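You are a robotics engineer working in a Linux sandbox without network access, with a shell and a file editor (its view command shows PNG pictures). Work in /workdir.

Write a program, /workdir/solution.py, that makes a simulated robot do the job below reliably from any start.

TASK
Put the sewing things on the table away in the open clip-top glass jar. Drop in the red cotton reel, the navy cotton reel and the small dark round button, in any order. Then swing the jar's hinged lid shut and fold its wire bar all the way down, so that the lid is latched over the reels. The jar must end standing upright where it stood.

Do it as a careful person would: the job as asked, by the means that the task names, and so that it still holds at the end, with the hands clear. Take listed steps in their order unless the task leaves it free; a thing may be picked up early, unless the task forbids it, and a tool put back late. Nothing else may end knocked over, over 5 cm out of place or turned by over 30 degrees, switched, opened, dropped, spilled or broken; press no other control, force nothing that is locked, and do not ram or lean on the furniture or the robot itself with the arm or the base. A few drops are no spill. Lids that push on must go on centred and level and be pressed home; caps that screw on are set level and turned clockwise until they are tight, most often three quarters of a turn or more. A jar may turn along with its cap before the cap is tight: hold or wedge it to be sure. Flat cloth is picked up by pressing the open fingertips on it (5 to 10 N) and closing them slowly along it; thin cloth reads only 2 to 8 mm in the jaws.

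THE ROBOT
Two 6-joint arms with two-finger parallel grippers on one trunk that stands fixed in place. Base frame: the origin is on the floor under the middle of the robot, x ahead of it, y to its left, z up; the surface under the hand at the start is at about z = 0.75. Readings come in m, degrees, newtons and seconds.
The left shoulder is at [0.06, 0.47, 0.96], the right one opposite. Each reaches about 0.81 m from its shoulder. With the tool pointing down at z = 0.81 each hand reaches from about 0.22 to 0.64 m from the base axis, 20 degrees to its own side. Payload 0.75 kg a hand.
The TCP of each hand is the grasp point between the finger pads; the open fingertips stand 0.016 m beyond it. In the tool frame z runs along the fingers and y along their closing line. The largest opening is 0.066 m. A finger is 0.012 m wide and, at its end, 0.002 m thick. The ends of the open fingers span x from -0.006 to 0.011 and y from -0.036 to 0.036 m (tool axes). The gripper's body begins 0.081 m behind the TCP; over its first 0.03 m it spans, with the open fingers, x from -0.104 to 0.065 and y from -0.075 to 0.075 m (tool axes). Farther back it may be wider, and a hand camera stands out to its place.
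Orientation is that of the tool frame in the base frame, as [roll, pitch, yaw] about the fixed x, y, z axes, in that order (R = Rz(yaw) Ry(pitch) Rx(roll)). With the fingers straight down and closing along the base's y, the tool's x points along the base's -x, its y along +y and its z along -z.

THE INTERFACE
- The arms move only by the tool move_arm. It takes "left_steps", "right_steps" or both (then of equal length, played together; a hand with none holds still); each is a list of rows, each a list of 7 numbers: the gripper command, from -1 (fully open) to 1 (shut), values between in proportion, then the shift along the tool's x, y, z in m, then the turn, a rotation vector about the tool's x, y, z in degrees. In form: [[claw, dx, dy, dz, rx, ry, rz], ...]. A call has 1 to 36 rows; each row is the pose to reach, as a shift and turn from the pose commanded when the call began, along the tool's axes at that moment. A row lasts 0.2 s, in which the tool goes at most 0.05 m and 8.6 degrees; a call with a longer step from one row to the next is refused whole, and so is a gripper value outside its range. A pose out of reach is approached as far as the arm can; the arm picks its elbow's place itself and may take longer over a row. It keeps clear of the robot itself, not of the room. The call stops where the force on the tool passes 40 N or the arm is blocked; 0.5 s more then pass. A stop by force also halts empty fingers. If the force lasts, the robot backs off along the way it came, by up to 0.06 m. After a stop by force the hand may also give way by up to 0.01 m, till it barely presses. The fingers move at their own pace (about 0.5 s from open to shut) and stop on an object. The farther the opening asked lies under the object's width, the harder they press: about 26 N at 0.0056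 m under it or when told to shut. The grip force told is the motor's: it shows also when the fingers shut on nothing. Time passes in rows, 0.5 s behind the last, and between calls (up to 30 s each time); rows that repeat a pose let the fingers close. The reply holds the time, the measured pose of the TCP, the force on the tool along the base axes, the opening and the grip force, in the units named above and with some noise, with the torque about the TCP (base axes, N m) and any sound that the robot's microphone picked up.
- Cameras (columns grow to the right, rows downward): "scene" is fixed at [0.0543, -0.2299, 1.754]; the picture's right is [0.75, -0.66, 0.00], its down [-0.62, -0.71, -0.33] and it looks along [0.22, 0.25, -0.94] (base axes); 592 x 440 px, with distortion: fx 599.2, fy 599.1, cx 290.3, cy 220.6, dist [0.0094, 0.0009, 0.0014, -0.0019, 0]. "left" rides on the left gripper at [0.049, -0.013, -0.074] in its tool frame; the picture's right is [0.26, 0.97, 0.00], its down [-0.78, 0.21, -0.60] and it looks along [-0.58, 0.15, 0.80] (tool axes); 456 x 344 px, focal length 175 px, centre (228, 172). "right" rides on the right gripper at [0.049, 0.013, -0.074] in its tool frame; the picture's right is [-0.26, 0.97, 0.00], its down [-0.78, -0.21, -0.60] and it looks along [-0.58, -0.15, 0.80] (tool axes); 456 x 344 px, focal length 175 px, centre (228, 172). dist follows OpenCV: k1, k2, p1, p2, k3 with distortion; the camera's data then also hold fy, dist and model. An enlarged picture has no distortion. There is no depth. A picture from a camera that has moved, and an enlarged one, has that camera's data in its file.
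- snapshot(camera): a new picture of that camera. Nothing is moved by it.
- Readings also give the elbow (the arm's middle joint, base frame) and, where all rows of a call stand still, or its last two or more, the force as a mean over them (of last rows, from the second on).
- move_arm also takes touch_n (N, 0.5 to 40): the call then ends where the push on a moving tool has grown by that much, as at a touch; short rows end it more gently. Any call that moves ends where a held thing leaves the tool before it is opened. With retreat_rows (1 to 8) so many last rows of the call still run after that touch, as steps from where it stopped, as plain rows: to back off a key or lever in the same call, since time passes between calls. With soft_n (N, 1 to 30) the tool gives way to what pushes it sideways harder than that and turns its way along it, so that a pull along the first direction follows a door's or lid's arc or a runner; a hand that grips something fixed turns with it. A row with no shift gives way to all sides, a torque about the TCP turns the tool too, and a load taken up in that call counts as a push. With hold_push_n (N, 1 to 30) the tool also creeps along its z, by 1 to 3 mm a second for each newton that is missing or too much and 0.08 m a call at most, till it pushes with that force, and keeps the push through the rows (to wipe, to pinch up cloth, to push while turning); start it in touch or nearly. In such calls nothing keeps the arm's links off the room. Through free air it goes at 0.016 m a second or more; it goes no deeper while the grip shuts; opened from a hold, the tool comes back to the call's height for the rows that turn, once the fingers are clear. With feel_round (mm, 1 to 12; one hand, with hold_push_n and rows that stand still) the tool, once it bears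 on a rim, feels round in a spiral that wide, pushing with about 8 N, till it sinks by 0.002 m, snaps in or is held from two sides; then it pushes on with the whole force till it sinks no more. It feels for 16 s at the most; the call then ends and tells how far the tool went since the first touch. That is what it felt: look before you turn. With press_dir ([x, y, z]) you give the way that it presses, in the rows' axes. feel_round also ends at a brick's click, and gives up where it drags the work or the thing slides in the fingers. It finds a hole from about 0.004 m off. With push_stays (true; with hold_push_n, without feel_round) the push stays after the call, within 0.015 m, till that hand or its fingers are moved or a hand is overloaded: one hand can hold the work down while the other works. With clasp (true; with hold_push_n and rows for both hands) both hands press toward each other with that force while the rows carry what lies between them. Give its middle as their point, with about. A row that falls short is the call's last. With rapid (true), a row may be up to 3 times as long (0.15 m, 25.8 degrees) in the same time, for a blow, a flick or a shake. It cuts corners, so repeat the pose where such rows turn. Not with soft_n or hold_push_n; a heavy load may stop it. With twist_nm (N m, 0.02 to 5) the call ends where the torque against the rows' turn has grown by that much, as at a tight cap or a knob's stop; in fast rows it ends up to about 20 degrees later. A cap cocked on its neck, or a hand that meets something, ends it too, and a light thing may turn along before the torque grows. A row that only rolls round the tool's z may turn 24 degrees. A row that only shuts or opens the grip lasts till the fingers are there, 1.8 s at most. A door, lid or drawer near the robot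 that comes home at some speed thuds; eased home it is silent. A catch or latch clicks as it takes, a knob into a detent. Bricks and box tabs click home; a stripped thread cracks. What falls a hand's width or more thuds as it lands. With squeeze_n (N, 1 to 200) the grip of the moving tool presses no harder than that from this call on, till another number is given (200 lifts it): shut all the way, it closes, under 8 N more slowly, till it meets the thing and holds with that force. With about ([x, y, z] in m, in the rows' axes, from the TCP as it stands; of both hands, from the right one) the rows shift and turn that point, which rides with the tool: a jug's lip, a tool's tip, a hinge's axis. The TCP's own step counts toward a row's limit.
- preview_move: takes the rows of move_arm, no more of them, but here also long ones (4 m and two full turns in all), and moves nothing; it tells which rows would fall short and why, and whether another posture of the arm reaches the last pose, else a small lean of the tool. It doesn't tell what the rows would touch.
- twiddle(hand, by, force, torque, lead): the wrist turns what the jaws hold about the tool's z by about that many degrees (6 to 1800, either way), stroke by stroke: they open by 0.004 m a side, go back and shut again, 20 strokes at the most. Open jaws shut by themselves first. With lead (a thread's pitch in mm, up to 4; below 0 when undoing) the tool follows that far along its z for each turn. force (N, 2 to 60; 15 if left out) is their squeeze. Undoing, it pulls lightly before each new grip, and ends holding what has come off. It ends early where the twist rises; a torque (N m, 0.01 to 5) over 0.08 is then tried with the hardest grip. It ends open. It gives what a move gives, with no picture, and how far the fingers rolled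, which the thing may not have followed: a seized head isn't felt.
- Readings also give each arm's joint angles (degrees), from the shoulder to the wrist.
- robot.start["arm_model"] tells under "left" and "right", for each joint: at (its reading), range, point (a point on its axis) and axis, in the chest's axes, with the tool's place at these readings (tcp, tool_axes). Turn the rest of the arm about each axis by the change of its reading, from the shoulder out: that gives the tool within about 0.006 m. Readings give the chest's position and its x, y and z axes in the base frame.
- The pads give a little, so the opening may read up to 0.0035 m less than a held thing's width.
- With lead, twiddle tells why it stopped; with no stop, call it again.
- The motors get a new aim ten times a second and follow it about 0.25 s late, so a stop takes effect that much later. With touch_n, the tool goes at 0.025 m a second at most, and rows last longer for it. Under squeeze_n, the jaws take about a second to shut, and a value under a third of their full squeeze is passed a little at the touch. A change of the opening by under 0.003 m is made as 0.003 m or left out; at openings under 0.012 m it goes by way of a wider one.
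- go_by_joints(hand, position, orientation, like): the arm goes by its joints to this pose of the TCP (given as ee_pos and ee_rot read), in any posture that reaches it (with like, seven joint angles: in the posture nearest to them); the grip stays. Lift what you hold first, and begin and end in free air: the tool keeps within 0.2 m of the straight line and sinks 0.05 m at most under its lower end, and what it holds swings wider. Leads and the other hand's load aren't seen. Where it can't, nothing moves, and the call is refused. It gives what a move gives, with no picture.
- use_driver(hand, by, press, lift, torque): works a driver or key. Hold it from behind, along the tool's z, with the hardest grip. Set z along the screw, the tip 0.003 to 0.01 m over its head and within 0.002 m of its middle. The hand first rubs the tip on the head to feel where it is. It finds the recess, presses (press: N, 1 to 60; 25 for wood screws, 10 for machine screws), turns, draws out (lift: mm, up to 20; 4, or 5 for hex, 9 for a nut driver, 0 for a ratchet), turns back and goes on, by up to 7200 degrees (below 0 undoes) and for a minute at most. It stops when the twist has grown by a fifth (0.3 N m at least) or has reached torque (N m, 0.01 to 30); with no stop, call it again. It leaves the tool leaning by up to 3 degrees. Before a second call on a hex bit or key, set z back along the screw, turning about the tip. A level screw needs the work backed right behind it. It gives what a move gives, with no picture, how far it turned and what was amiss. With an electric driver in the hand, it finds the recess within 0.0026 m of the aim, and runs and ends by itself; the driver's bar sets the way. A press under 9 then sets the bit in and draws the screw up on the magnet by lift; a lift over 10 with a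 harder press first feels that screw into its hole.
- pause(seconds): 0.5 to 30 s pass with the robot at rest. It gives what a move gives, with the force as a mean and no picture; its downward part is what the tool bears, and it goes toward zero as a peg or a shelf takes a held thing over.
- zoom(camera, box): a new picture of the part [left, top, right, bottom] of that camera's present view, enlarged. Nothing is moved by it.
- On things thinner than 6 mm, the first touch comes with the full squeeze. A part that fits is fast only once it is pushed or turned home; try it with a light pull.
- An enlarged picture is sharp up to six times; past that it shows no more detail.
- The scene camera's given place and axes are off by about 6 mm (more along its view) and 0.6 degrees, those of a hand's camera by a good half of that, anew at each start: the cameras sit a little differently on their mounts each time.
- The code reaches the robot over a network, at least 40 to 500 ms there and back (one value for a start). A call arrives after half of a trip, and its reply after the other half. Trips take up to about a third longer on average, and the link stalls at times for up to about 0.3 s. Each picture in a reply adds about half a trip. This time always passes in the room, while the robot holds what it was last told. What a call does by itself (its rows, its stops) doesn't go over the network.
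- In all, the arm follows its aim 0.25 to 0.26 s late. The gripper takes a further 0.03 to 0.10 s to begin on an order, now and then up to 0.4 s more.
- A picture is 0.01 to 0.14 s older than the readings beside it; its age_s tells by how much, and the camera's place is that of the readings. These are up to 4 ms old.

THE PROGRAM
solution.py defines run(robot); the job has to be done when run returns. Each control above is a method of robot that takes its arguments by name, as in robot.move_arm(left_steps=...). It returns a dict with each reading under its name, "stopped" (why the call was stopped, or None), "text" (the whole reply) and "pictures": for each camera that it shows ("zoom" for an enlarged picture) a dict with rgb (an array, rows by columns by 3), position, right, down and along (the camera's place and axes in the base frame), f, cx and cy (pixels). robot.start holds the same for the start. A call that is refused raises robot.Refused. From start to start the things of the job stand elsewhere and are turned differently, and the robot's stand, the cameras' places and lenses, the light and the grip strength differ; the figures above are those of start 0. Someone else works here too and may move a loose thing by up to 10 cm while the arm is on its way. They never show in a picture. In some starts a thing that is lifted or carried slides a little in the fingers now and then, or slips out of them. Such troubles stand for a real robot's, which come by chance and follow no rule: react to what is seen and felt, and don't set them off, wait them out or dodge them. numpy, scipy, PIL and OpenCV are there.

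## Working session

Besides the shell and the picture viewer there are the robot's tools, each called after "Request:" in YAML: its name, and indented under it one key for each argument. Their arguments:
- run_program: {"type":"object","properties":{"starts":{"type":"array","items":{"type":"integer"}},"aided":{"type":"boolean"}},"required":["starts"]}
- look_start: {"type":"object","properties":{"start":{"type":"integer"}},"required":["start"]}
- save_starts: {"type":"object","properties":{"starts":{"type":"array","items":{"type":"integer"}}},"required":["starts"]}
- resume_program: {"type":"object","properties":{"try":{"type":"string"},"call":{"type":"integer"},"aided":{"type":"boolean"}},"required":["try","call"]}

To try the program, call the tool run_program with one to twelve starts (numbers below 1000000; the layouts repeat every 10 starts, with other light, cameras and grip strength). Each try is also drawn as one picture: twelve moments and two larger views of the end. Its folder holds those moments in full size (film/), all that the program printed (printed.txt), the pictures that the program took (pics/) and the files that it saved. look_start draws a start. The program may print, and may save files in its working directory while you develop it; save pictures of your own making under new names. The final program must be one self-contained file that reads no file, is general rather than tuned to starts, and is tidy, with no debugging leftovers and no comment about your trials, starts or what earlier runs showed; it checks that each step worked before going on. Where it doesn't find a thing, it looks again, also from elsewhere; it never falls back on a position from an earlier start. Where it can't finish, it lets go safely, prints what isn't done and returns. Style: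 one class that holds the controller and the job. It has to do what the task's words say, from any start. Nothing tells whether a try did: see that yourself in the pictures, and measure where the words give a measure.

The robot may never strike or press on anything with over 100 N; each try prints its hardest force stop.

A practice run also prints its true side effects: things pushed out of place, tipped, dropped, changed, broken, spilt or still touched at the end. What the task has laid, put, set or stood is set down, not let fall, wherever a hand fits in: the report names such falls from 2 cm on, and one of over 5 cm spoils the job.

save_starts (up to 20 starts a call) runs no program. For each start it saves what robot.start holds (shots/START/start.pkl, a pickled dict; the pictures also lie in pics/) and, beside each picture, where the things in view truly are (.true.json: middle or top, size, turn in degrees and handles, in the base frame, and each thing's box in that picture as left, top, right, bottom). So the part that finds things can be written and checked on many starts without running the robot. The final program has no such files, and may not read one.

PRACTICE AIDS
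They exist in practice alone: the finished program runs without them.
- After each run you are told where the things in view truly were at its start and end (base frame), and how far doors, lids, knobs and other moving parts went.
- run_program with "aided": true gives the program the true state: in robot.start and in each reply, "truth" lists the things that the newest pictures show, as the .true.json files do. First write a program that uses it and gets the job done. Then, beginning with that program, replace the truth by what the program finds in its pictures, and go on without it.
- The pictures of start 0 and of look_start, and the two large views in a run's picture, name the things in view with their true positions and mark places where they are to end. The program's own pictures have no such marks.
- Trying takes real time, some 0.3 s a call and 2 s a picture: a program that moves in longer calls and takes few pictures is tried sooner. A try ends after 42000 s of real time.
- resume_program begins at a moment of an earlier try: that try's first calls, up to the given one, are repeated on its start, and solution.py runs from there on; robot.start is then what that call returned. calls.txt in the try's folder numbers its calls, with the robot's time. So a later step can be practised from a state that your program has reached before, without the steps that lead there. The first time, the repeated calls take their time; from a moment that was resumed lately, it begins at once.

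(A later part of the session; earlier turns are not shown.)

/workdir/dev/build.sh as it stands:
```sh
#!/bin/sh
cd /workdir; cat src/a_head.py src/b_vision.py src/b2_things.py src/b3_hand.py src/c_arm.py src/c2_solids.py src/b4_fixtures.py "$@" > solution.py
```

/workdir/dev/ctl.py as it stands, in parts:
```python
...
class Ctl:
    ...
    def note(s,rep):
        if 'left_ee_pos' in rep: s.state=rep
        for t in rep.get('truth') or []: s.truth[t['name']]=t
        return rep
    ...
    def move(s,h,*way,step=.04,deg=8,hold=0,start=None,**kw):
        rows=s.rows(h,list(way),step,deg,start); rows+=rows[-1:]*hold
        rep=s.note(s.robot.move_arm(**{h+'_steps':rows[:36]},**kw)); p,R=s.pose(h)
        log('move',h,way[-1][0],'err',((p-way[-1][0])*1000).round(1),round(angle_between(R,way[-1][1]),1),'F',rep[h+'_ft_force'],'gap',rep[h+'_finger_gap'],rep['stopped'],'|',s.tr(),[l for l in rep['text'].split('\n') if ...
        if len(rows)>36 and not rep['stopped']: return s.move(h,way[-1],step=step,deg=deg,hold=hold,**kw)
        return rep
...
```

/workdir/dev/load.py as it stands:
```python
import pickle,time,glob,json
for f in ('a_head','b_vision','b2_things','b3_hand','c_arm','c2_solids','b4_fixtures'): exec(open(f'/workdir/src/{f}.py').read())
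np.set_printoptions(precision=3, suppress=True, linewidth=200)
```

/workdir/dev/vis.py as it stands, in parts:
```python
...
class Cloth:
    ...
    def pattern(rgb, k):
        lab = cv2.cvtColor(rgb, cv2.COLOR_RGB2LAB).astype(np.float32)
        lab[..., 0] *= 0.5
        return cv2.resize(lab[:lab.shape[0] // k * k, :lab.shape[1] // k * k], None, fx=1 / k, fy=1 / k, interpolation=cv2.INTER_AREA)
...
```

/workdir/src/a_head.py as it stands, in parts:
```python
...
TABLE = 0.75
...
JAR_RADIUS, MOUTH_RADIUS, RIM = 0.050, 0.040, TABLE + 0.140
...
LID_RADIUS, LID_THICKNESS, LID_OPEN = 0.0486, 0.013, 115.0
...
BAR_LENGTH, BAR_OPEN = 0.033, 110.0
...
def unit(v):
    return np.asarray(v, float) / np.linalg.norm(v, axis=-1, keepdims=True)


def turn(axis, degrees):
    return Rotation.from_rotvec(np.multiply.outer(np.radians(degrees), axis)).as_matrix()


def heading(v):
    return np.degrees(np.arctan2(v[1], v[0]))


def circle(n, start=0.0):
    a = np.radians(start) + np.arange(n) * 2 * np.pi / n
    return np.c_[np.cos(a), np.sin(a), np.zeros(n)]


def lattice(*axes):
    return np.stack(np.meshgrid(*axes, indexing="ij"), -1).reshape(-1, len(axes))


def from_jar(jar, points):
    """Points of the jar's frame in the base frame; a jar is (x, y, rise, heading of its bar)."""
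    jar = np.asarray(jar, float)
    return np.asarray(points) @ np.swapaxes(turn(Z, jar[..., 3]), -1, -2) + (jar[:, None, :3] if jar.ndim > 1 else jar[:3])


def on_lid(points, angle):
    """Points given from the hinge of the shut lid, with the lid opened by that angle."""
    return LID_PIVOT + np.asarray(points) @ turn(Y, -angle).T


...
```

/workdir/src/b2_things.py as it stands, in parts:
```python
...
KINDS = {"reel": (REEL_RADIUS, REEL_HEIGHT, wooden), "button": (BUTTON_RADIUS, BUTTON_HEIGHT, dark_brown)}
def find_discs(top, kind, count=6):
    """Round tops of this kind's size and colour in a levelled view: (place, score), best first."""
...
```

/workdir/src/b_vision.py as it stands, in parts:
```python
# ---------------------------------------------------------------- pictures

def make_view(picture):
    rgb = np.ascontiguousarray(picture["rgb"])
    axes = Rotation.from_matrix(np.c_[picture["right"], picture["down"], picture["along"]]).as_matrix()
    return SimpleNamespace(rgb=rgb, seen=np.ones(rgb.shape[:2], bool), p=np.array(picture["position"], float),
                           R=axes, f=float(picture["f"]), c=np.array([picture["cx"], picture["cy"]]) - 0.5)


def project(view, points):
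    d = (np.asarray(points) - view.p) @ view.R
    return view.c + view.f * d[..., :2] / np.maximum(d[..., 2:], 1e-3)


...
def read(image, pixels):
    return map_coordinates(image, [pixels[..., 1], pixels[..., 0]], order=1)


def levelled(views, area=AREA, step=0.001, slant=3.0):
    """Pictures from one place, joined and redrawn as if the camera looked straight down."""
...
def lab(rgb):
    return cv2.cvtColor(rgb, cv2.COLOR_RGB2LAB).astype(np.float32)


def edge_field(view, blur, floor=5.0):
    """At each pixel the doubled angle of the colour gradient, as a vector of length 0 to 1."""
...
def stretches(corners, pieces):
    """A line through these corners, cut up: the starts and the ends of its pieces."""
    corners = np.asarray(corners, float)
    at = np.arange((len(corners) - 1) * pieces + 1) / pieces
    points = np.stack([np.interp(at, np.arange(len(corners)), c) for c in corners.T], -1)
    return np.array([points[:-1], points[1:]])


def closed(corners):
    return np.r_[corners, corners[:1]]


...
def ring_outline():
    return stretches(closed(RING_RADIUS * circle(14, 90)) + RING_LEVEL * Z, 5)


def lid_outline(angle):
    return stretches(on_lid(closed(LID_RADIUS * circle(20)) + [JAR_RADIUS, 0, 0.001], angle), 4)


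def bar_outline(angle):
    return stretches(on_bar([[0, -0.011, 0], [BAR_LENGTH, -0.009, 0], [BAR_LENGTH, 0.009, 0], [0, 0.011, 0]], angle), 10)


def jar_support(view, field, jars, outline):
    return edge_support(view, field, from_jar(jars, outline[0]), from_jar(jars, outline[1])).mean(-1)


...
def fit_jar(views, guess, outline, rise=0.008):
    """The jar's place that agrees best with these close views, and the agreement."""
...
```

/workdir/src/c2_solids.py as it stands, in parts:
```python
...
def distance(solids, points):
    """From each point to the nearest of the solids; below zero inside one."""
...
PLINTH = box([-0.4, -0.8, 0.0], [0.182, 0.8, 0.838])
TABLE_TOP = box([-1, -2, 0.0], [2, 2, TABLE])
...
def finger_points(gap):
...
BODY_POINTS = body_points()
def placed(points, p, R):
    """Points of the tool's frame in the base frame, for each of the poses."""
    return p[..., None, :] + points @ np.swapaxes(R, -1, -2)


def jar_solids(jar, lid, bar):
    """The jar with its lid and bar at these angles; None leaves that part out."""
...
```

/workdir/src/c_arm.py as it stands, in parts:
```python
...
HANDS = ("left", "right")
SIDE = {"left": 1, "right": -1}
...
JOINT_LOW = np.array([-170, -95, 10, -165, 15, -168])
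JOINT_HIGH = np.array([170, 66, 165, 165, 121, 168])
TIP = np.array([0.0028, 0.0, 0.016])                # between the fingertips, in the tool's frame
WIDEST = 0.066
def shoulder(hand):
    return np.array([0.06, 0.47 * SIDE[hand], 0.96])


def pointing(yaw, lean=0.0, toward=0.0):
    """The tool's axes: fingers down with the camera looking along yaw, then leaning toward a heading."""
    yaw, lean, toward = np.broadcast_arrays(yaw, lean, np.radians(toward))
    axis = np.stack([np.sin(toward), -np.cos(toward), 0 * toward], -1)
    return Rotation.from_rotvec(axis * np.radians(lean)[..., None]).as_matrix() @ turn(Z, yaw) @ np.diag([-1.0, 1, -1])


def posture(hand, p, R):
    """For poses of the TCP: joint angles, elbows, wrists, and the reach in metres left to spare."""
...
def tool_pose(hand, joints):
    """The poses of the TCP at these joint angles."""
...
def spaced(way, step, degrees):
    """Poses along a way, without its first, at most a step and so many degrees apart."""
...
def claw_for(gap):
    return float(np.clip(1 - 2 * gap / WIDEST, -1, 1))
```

View /workdir/tmp/m.png

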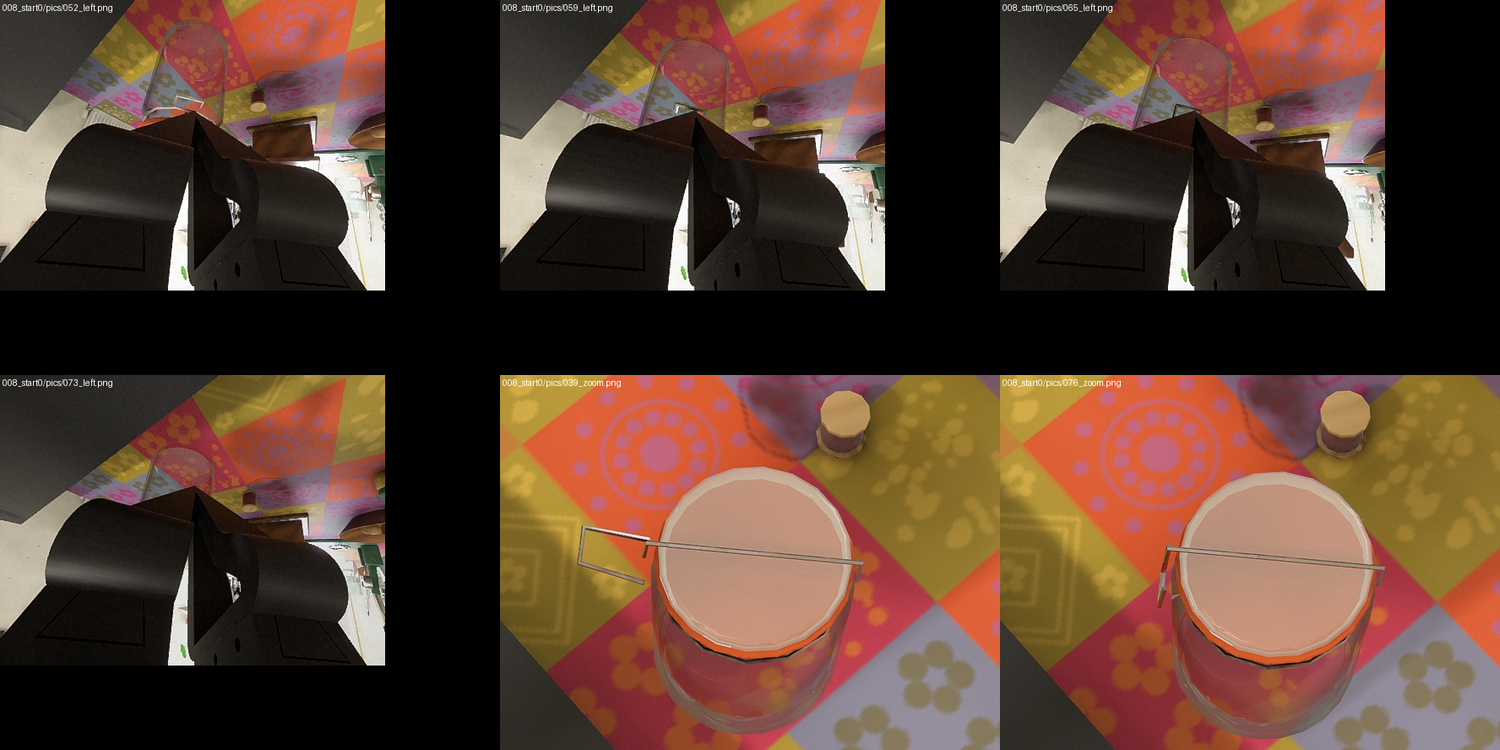

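```bash
cd /workdir; cat > dev/t14.py <<'E'
exec(open('/workdir/dev/load.py').read())
for s in range(10):
    d=pickle.load(open(f'runs/007_start{s}/data.pkl','rb'))
    T=d['truth']; T=T if isinstance(T,dict) else {t['name']:t for t in T}
    top=levelled([make_view(t) for t in d['tiles']])
    L=lab(top.rgb)
    for kind in KINDS:
        out=[]
        for pl,sc in find_discs(top,kind,6):
            if sc<.15: continue
            n=min(T,key=lambda n:np.linalg.norm(np.array(T[n]['centre'][:2])-pl[:2])); e=np.linalg.norm(np.array(T[n]['centre'][:2])-pl[:2])
            pts=np.vstack([pl+r*KINDS[kind][0]*circle(12) for r in (.2,.45,.7)])
            v=read(L[...,0],project(top,pts))
            out.append(f"{n.split()[-1] if e<.03 else '?'}:{sc:.2f}/{v.std()/v.mean():.3f}")
        print(s,kind,out)
print({k:v['centre'][:2] for k,v in T.items()},T['empty preserving jar']['yaw']-90)
E
python3 dev/t14.py
```

```text
0 reel ['reel:0.77/0.022', 'reel:0.76/0.024', '?:0.36/0.064', '?:0.33/0.049', '?:0.32/0.046', '?:0.23/0.147']
0 button ['button:0.71/0.018', '?:0.18/0.027', '?:0.17/0.058', '?:0.16/0.027', '?:0.16/0.074', '?:0.16/0.039']
1 reel ['reel:0.78/0.028', 'reel:0.77/0.025', '?:0.44/0.055', '?:0.39/0.058', '?:0.39/0.051', 'button:0.17/0.108']
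1 button ['button:0.52/0.069', '?:0.19/0.076', '?:0.15/0.102']
2 reel ['reel:0.66/0.018', 'reel:0.45/0.022', 'button:0.22/0.029', 'dish:0.19/0.056', '?:0.18/0.053', '?:0.15/0.093']
2 button ['button:0.53/0.018']
3 reel ['reel:0.72/0.031', 'reel:0.66/0.024']
3 button ['?:0.24/0.047']
4 reel ['reel:0.74/0.022', '?:0.56/0.043', 'reel:0.55/0.143', 'walnut:0.51/0.040', 'dish:0.47/0.081', '?:0.23/0.143']
4 button ['button:0.59/0.085', '?:0.26/0.089', '?:0.22/0.228', '?:0.18/0.050', '?:0.17/0.081', '?:0.17/0.106']
5 reel ['reel:0.83/0.020', 'reel:0.78/0.020', 'dish:0.43/0.044', 'walnut:0.43/0.044', '?:0.40/0.093', 'button:0.24/0.087']
5 button ['button:0.63/0.055', 'jar:0.21/0.086', '?:0.18/0.052', '?:0.15/0.112', '?:0.15/0.027']
6 reel ['reel:0.81/0.027', 'reel:0.74/0.020', 'dish:0.26/0.062', 'dish:0.26/0.049', 'walnut:0.23/0.044']
6 button ['button:0.69/0.013', '?:0.26/0.127', '?:0.26/0.062', '?:0.21/0.133', 'clip:0.15/0.086']
7 reel ['reel:0.66/0.019', 'reel:0.66/0.021', 'walnut:0.57/0.044', 'dish:0.54/0.045', 'dish:0.50/0.061', 'button:0.27/0.067']
7 button ['button:0.64/0.042', '?:0.22/0.071', '?:0.18/0.041', '?:0.18/0.087', 'dish:0.15/0.116']
8 reel ['reel:0.74/0.024', 'reel:0.70/0.026', 'walnut:0.38/0.070', '?:0.35/0.058', '?:0.34/0.046', '?:0.19/0.080']
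8 button ['button:0.65/0.029', '?:0.28/0.076', '?:0.23/0.043', '?:0.22/0.056']
9 reel ['reel:0.74/0.024', 'reel:0.70/0.024', '?:0.36/0.051', '?:0.33/0.068', 'walnut:0.33/0.043']
9 button ['button:0.58/0.023', '?:0.15/0.265']
{'red cotton reel': [0.328, 0.115], 'empty preserving jar': [0.407, -0.004], 'navy cotton reel': [0.503, -0.084], 'coat button': [0.459, -0.153], 'empty preserving jar lid': [0.485, 0.008], 'empty preserving jar clip': [0.337, -0.015], 'coffee mill crank': [0.65, 0.157], 'sponge': [0.48, 0.3], 'hand coffee mill': [0.65, 0.1], 'coffee mill drawer': [0.65, 0.075], 'walnut': [0.628, 0.312]} -171.0
```

```bash
cd /workdir
cat > src/d_job.py <<'E'
# ---------------------------------------------------------------- the controller and the job

SPARE_REACH = 0.02
TRAVEL_ROOM = 0.025                 # kept round the hand on its way
WORK_ROOM = 0.007                   # kept round it where it creeps
FINGERS_OPEN = {"reel": WIDEST, "button": 0.052}
OPEN_JAR = np.concatenate([ring_outline(), lid_outline(LID_OPEN), bar_outline(BAR_OPEN)], 1)


class Job:
    """Drives both arms: finds the things, drops them into the jar, shuts the lid and folds the bar."""

    def __init__(self, robot):
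        self.robot = robot
        self.state = robot.start
        self.sounds = []
        self.gap = dict.fromkeys(HANDS, WIDEST)             # the opening last asked for
        self.load = dict.fromkeys(HANDS)                    # the thing held, placed in the tool's frame
        self.shift = {hand: np.zeros(3) for hand in HANDS}  # from the pose read to the true one
        self.twist = {hand: np.eye(3) for hand in HANDS}
        self.mount = {}
        self.scene = make_view(robot.start["pictures"]["scene"])
        self.scene_shift = np.zeros(3)
        self.cloth = self.pattern = self.jar = None
        self.lid, self.bar = LID_OPEN, BAR_OPEN
        self.fixtures, self.things, self.decoys = [], [], []
        self.missing = ["reel", "reel", "button"]

    # ------------------------------------------------------------ moving

    def call(self, control, **arguments):
        reply = getattr(self.robot, control)(**arguments)
        if "left_ee_pos" in reply:
            self.state = reply
        self.sounds += [line for line in reply["text"].splitlines() if line.startswith("heard")]
        return reply

    def reading(self, hand):
        return np.array(self.state[f"{hand}_ee_pos"]), Rotation.from_euler("xyz", self.state[f"{hand}_ee_rot"], degrees=True).as_matrix()

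    def pose(self, hand):
        p, R = self.reading(hand)
        return p + self.shift[hand], R @ self.twist[hand]

    def move(self, hand, way, step=0.035, start=None):
        """Go through these true poses, reckoned from where the hand is, or from a start that it was sent to."""
        poses = spaced([start or self.pose(hand), *way], step, 7.0)
        while poses:
            p0, R0 = start or self.pose(hand)
            back = self.twist[hand].T
            rows = [[claw_for(self.gap[hand]), *((R0 @ back).T @ (p - p0)).tolist(),
                     *Rotation.from_matrix((R0 @ back).T @ R @ back).as_rotvec(degrees=True).tolist()]
                    for p, R in spaced([(p0, R0), *poses[:24]], 0.045, 8.0)]
            stopped = self.call("move_arm", **{f"{hand}_steps": rows})["stopped"]
            if stopped:
                raise RuntimeError(f"the {hand} arm was stopped: {stopped}")
            poses, start = poses[24:], None

    def creep(self, hand, goal, step=0.015):
        """Go straight to a pose in short calls, each of which makes good what the one before fell short."""
        for pose in spaced([self.pose(hand), goal], step, 5.0):
            self.move(hand, [pose], step=0.01)

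    def settle(self, hand, goal, within=0.0015):
        for _ in range(4):
            if np.linalg.norm(self.pose(hand)[0] - goal[0]) > within:
                self.move(hand, [goal], step=0.01)

    def grip(self, hand, gap):
        """Ask for this opening, and return the one reached."""
        if gap != self.gap[hand]:
            self.gap[hand] = gap
            self.call("move_arm", **{f"{hand}_steps": [[claw_for(gap), 0, 0, 0, 0, 0, 0]]})
        return self.state[f"{hand}_finger_gap"]

    def travel(self, hand, goal):
        """Go to a pose by a way that is clear of everything known."""
        legs = self.route(hand, self.pose(hand), goal)
        if legs is None:
            raise RuntimeError(f"no clear way for the {hand} hand")
        for leg in legs:
            self.move(hand, leg)
        self.settle(hand, goal, within=0.008)

    def rest_pose(self, hand):
        return np.array([0.30, 0.45 * SIDE[hand], 1.10]), pointing(-45 * SIDE[hand])

    def park(self):
        """Both hands go to their sides, out of the scene camera's view."""
        for hand in HANDS:
            if np.linalg.norm(self.pose(hand)[0] - self.rest_pose(hand)[0]) > 0.04:
                self.travel(hand, self.rest_pose(hand))

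    # ------------------------------------------------------------ planning

    def solids(self, without=None, **angles):
        """What a hand must keep clear of; lid and bar may be given other angles, or None to leave them out."""
        jar = [] if self.jar is None else jar_solids(self.jar, **{"lid": self.lid, "bar": self.bar, **angles})
        return [PLINTH, *self.fixtures, *jar, *(thing_solid(thing) for thing in self.things if thing is not without)]

    def arm(self, hand, p, R):
        return posture(hand, p - self.shift[hand], R @ self.twist[hand].T)

    def reaches(self, hand, p, R):
        joints, _, _, spare = self.arm(hand, p, R)
        return (spare > SPARE_REACH) & (joints > JOINT_LOW).all(-1) & (joints < JOINT_HIGH).all(-1)

    def room(self, hand, p, R, solids, gap=None):
        """At each pose, the least distance from the solids to the gripper, its load and the forearm."""
        load = self.load[hand]
        if gap is None:
            gap = 2 * load.radius if load else self.gap[hand]
        _, elbow, wrist, _ = self.arm(hand, p, R)
        forearm = wrist[..., None, :] + np.linspace(0, 1, 8)[:, None] * (elbow - wrist)[..., None, :]
        rooms = [distance(solids, placed(np.r_[BODY_POINTS, finger_points(gap)], p, R)).min(-1),
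                 distance(solids, forearm).min(-1) - 0.04]
        if load:
            rooms.append(distance(solids, p + R @ load.place) - np.hypot(load.radius, load.height / 2))
        return np.min(rooms, 0)

    def route(self, hand, start, goal):
        """The shortest clear way by at most two poses between, as legs along which the joints turn evenly."""
        solids = [*self.solids(), TABLE_TOP]
        ends = [(p, float(self.room(hand, p, R, solids))) for p, R in (start, goal)]

        def leg(a, b, fine):
            count = max(2, int(np.ceil(abs(b - a).max() / fine)) + 1)
            p, R = tool_pose(hand, np.linspace(a, b, count))
            return p + self.shift[hand], R @ self.twist[hand]

        def clear(a, b):
            p, R = leg(a, b, 3.0)
            needed = np.min([np.minimum(TRAVEL_ROOM, room - 0.003 + 0.2 * np.linalg.norm(p - end, axis=1)) for end, room in ends], 0)
            return (self.room(hand, p, R, solids) > needed).all()

        def length(a, b):
            return np.linalg.norm((b - a) * [1.5, 1.5, 1.2, 0.5, 0.6, 0.3], axis=-1)

        def near(p, R):
            own = self.arm(hand, p, R)[0]
            away = unit((p - shoulder(hand)) * [1, 1, 0])
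            back, up, inward, lean = lattice([0, 0.05], [0, 0.05, 0.11, 0.18, 0.25], [0, 0.07], [0, 15, 30]).T
            ps = p - np.outer(back, R[:, 2]) + np.outer(up, Z) - np.outer(inward, away)
            Rs = turn(np.cross(away, Z), lean) @ R
            good = self.reaches(hand, ps, Rs) & (self.room(hand, ps, Rs, solids) > TRAVEL_ROOM) & (ps[:, 2] < 1.2)
            return np.array([own] + [q for q in self.arm(hand, ps[good], Rs[good])[0] if length(own, q) > 1])

        first, last = near(*start), near(*goal)
        total = (length(first[0], first) + 15 * (np.arange(len(first)) > 0))[:, None] + length(first[:, None], last) \
            + length(last, last[0]) + 15 * (np.arange(len(last)) > 0)
        leaves = functools.cache(lambda i: i == 0 or clear(first[0], first[i]))
        arrives = functools.cache(lambda j: j == 0 or clear(last[j], last[0]))
        for i, j in zip(*np.unravel_index(np.argsort(total, axis=None), total.shape)):
            if leaves(i) and arrives(j) and clear(first[i], last[j]):
                stops = [first[0], *first[i:i + bool(i)], *last[j:j + bool(j)], last[0]]
                return [list(zip(*leg(a, b, 4.0)))[1:] for a, b in zip(stops, stops[1:])]
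        return None

    def outlook(self, hand, p, R):
        """The share of the hand camera's view that falls on the cloth's known pattern."""
        rays = unit(lattice([-1.6, -1.0, -0.5], [-1.0, -0.5, 0, 0.5, 1.0], [0.7])) @ np.swapaxes(R, -1, -2)
        eye = placed(np.array([[0.049, 0, -0.074]]), p, R)
        ground = eye + rays * (eye[..., 2:] - TABLE) / np.maximum(-rays[..., 2:], 1e-3)
        return (read(self.pattern, project(self.cloth, ground)) * (rays[..., 2] < -0.4)).mean(-1)

    def choose(self, hand, p, R, cost, slack):
        """The best of many ways, each a row of places p at one orientation R: its index and cost.

        slack tells for some of the ways how much more room they have than they need.
        """
        joints, _, _, spare = self.arm(hand, p, R[:, None])
        cost = (cost + 2.0 * np.maximum(0.6 - self.outlook(hand, p[:, 0], R), 0) + abs(joints[:, 0, 5]) / 400
                + np.maximum(0.05 - spare.min(1), 0) / 0.04 + np.maximum(30 - joints[..., 4].min(1), 0) / 30)
        order = [i for i in np.argsort(cost) if self.reaches(hand, p[i], R[i]).all()] if False else None
        cost[~self.reaches(hand, p, R[:, None]).all(1)] = np.inf
        order = np.argsort(cost)[:np.isfinite(cost).sum()]
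        best = None, np.inf
        for batch in np.array_split(order, len(order) // 40 + 1):
            if len(batch) == 0 or cost[batch[0]] > best[1]:
                break
            spare = slack(p[batch], R[batch, None])
            total = np.where(spare > 0, cost[batch] + 2.0 * np.exp(-spare / 0.005), np.inf)
            if total.min() < best[1]:
                best = batch[total.argmin()], total.min()
        return best

    def plan_grasp(self, hand, thing):
        """Poses from above a thing down to its grasp, and their cost. The fingers close level."""
        yaw, lean = lattice(np.arange(0, 360, 10), np.arange(-40, 41, 8)).T
        R = pointing(yaw, lean, yaw)
        backs = np.array([0.09, 0.06, 0.03, 0.015, 0])
        p = grasp_place(thing, R)[:, None] - backs[:, None] * R[:, None, :, 2]
        solids = self.solids(without=thing)
        i, cost = self.choose(hand, p, R, (lean / (18 if thing.kind == "button" else 28)) ** 2, lambda p, R: (
            self.room(hand, p, R, solids, FINGERS_OPEN[thing.kind]) - WORK_ROOM - 0.12 * backs).min(1))
        return (None if i is None else (p[i, 0], R[i])), cost

    def plan_drop(self, hand, load):
        """The pose above the jar and the one in its mouth from which to let a load go, and their cost."""
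        away = heading(self.jar[:3] - shoulder(hand))
        yaw, lean, aside, level = lattice(np.arange(0, 360, 15), np.arange(0, 51, 10), [-40, 0, 40], np.arange(-0.035, 0.03, 0.008)).T
        R = pointing(yaw, lean, away + aside)
        centre = from_jar(self.jar, RIM * Z) + np.outer(level, Z) + 0.012 * R[..., 2] * [1, 1, 0]
        backs = np.array([0.08, 0.055, 0.03, 0.015, 0])
        p = (centre - R @ load.place)[:, None] + backs[:, None] * unit(Z - R[..., 2])[:, None]
        cost = np.where((lean == 0) & (aside != 0), np.inf, (lean / 35) ** 2 + (level + 0.035) / 0.02 + 4 * np.maximum(level, 0) / 0.02)
        solids, held, self.load[hand] = self.solids(), self.load[hand], load
        i, cost = self.choose(hand, p, R, cost, lambda p, R: (
            self.room(hand, p, R, solids, 2 * load.radius + 0.008) - WORK_ROOM - 0.14 * backs).min(1))
        self.load[hand] = held
        return (None if i is None else [(p[i, 0], R[i]), (p[i, -1], R[i])]), cost

    def plan_push(self, hand, tips, stages, lean_cost):
        """Poses that take the shut fingertips through these places, and their cost.

        stages holds for each place the solids to keep clear of, and the room needed.
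        """
        yaw, lean, toward = lattice(np.arange(0, 360, 15), np.arange(0, 61, 10), np.arange(0, 360, 15)).T
        R = pointing(yaw + self.jar[3], lean, toward + self.jar[3])
        p = tips - (R @ TIP)[:, None]
        cost = np.where((lean == 0) & (toward != 0), np.inf, lean_cost(yaw, lean, toward))
        i, cost = self.choose(hand, p, R, cost, lambda p, R: np.min(
            [self.room(hand, p[:, k], R[:, 0], solids, 0.0) - needed for k, (solids, needed) in enumerate(stages)], 0))
        return (None if i is None else R[i]), cost
E
cat > dev/layouts.py <<'E'
def layouts():
    out=[]
    for s in range(10):
        d=pickle.load(open(f'/workdir/runs/007_start{s}/data.pkl','rb'))
        T=d['truth']; T=T if isinstance(T,dict) else {t['name']:t for t in T}
        if 'coat button' not in T or 1:
            for f in glob.glob(f'/workdir/shots/{s}/pics/*.true.json')+glob.glob(f'/workdir/shots/{s+10}/pics/*.true.json'):
                j=json.load(open(f))
                for t in (j if isinstance(j,list) else j.get('things',[])): T.setdefault(t['name'],t)
        out.append((T,d))
    return out
E
python3 - <<'E'
exec(open('/workdir/dev/load.py').read()); exec(open('/workdir/dev/layouts.py').read())
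for s,(T,d) in enumerate(layouts()):
    print(s,{k.replace('empty preserving ','').replace(' cotton',''):(v['centre'][:2]) for k,v in T.items() if k.split()[-1] in('reel','jar','button','mill')}, 'barhead',(T['empty preserving jar']['yaw']-90+180)%360-180)
E
```

```text
0 {'red reel': [0.404, 0.036], 'jar': [0.277, -0.022], 'navy reel': [0.412, -0.271], 'coat button': [0.356, -0.221], 'hand coffee mill': [0.6, 0.05]} barhead 131.0
1 {'red reel': [0.451, 0.134], 'jar': [0.362, 0.001], 'navy reel': [0.441, -0.121], 'coat button': [0.256, -0.166], 'hand coffee mill': [0.65, 0.1]} barhead -54.0
2 {'red reel': [0.375, 0.072], 'jar': [0.41, -0.04], 'navy reel': [0.233, -0.171], 'coat button': [0.41, -0.166], 'hand coffee mill': [0.6, 0.05]} barhead 36.0
3 {'red reel': [0.488, 0.147], 'jar': [0.41, -0.008], 'navy reel': [0.586, -0.204], 'coat button': [0.272, -0.028], 'hand coffee mill': [0.7, 0.1]} barhead -14.0
4 {'red reel': [0.213, 0.151], 'jar': [0.374, -0.011], 'navy reel': [0.409, -0.224], 'coat button': [0.242, 0.067], 'hand coffee mill': [0.6, 0.1]} barhead -36.0
5 {'red reel': [0.295, 0.155], 'jar': [0.416, 0.146], 'navy reel': [0.295, -0.146], 'coat button': [0.279, 0.046], 'hand coffee mill': [0.6, 0.1]} barhead -83.0
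6 {'red reel': [0.308, 0.298], 'jar': [0.315, 0.174], 'navy reel': [0.314, -0.084], 'coat button': [0.308, 0.051], 'hand coffee mill': [0.6, 0.15]} barhead 54.0
7 {'red reel': [0.31, 0.339], 'jar': [0.415, 0.153], 'navy reel': [0.355, -0.216], 'coat button': [0.275, 0.137], 'hand coffee mill': [0.6, 0.15]} barhead 116.0
8 {'red reel': [0.351, 0.202], 'jar': [0.322, 0.044], 'navy reel': [0.379, -0.145], 'coat button': [0.443, -0.07], 'hand coffee mill': [0.6, 0.1]} barhead -120.0
9 {'red reel': [0.328, 0.115], 'jar': [0.407, -0.004], 'navy reel': [0.503, -0.084], 'coat button': [0.459, -0.153], 'hand coffee mill': [0.65, 0.1]} barhead -171.0
```

```bash
cd /workdir; cat > dev/t15.py <<'E'
exec(open('/workdir/dev/load.py').read())
from PIL import Image
def load(n):
    j=json.load(open(f'runs/008_start0/pics/{n}.json')); j=dict(j); j['rgb']=np.array(Image.open(f'runs/008_start0/pics/{n}.png').convert('RGB')); return make_view(j)
print(json.load(open('runs/008_start0/pics/039_zoom.json')))
v0=load('008_zoom'); J,sc=fit_jar([v0],[.2857,-.0261,-.005,131],np.concatenate([ring_outline(), lid_outline(LID_OPEN), bar_outline(BAR_OPEN)], 1),.02); print(J,sc)
v=load('039_zoom'); J=J+[.0015,0,0,2]
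J,sc=fit_jar([v],J,bar_outline(110),.1) if 0 else (J,0)
f=edge_field(v,1.0,8)
for z in np.arange(0.0,0.019,.002):
    print(round(z,3),np.array([jar_support(v,f,J,stretches(on_lid(closed(r*circle(20))+[JAR_RADIUS,0,z],0),4)) for r in np.arange(.042,.052,.001)]))
im=cv2.resize(v.rgb,None,fx=2,fy=2)
for pts,c in ((on_lid(.047*circle(20)+[.05,0,.014],0),(0,255,0)),(on_lid(np.linspace([-.002,0,.016],[.102,0,.016],10),0),(0,0,255)),(bar_outline(110)[0],(255,0,0))):
    for u in project(v,from_jar(J,pts)): cv2.circle(im,(int(2*u[0]+1),int(2*u[1]+1)),2,c,-1)
cv2.imwrite('tmp/m.png',im[...,::-1])
E
python3 dev/t15.py
```

```text
{'position': [0.0543, -0.2299, 1.754], 'right': [0.7524, -0.6587, 0.0], 'down': [-0.6209, -0.7093, -0.3339], 'along': [0.2199, 0.2512, -0.9426], 'f': 2273.0, 'cx': 201.9, 'cy': 222.5, 'age_s': 0.112}
[  0.286  -0.026  -0.005 130.921] 0.5839098365907365
0.0 [0.111 0.236 0.369 0.289 0.222 0.371 0.394 0.373 0.3   0.218]
0.002 [0.127 0.242 0.373 0.295 0.218 0.339 0.433 0.449 0.342 0.176]
0.004 [0.163 0.238 0.277 0.317 0.277 0.333 0.445 0.505 0.301 0.155]
0.006 [0.179 0.165 0.206 0.309 0.356 0.396 0.441 0.45  0.263 0.179]
0.008 [0.125 0.111 0.192 0.289 0.438 0.51  0.379 0.294 0.285 0.203]
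0.01 [0.085 0.097 0.19  0.304 0.5   0.552 0.287 0.196 0.288 0.227]
0.012 [0.065 0.096 0.195 0.385 0.508 0.449 0.281 0.176 0.232 0.246]
0.014 [0.049 0.1   0.255 0.454 0.404 0.322 0.313 0.198 0.159 0.228]
0.016 [0.045 0.137 0.339 0.405 0.282 0.265 0.304 0.242 0.145 0.175]
0.018 [0.086 0.237 0.351 0.28  0.231 0.243 0.255 0.268 0.187 0.12 ]
```

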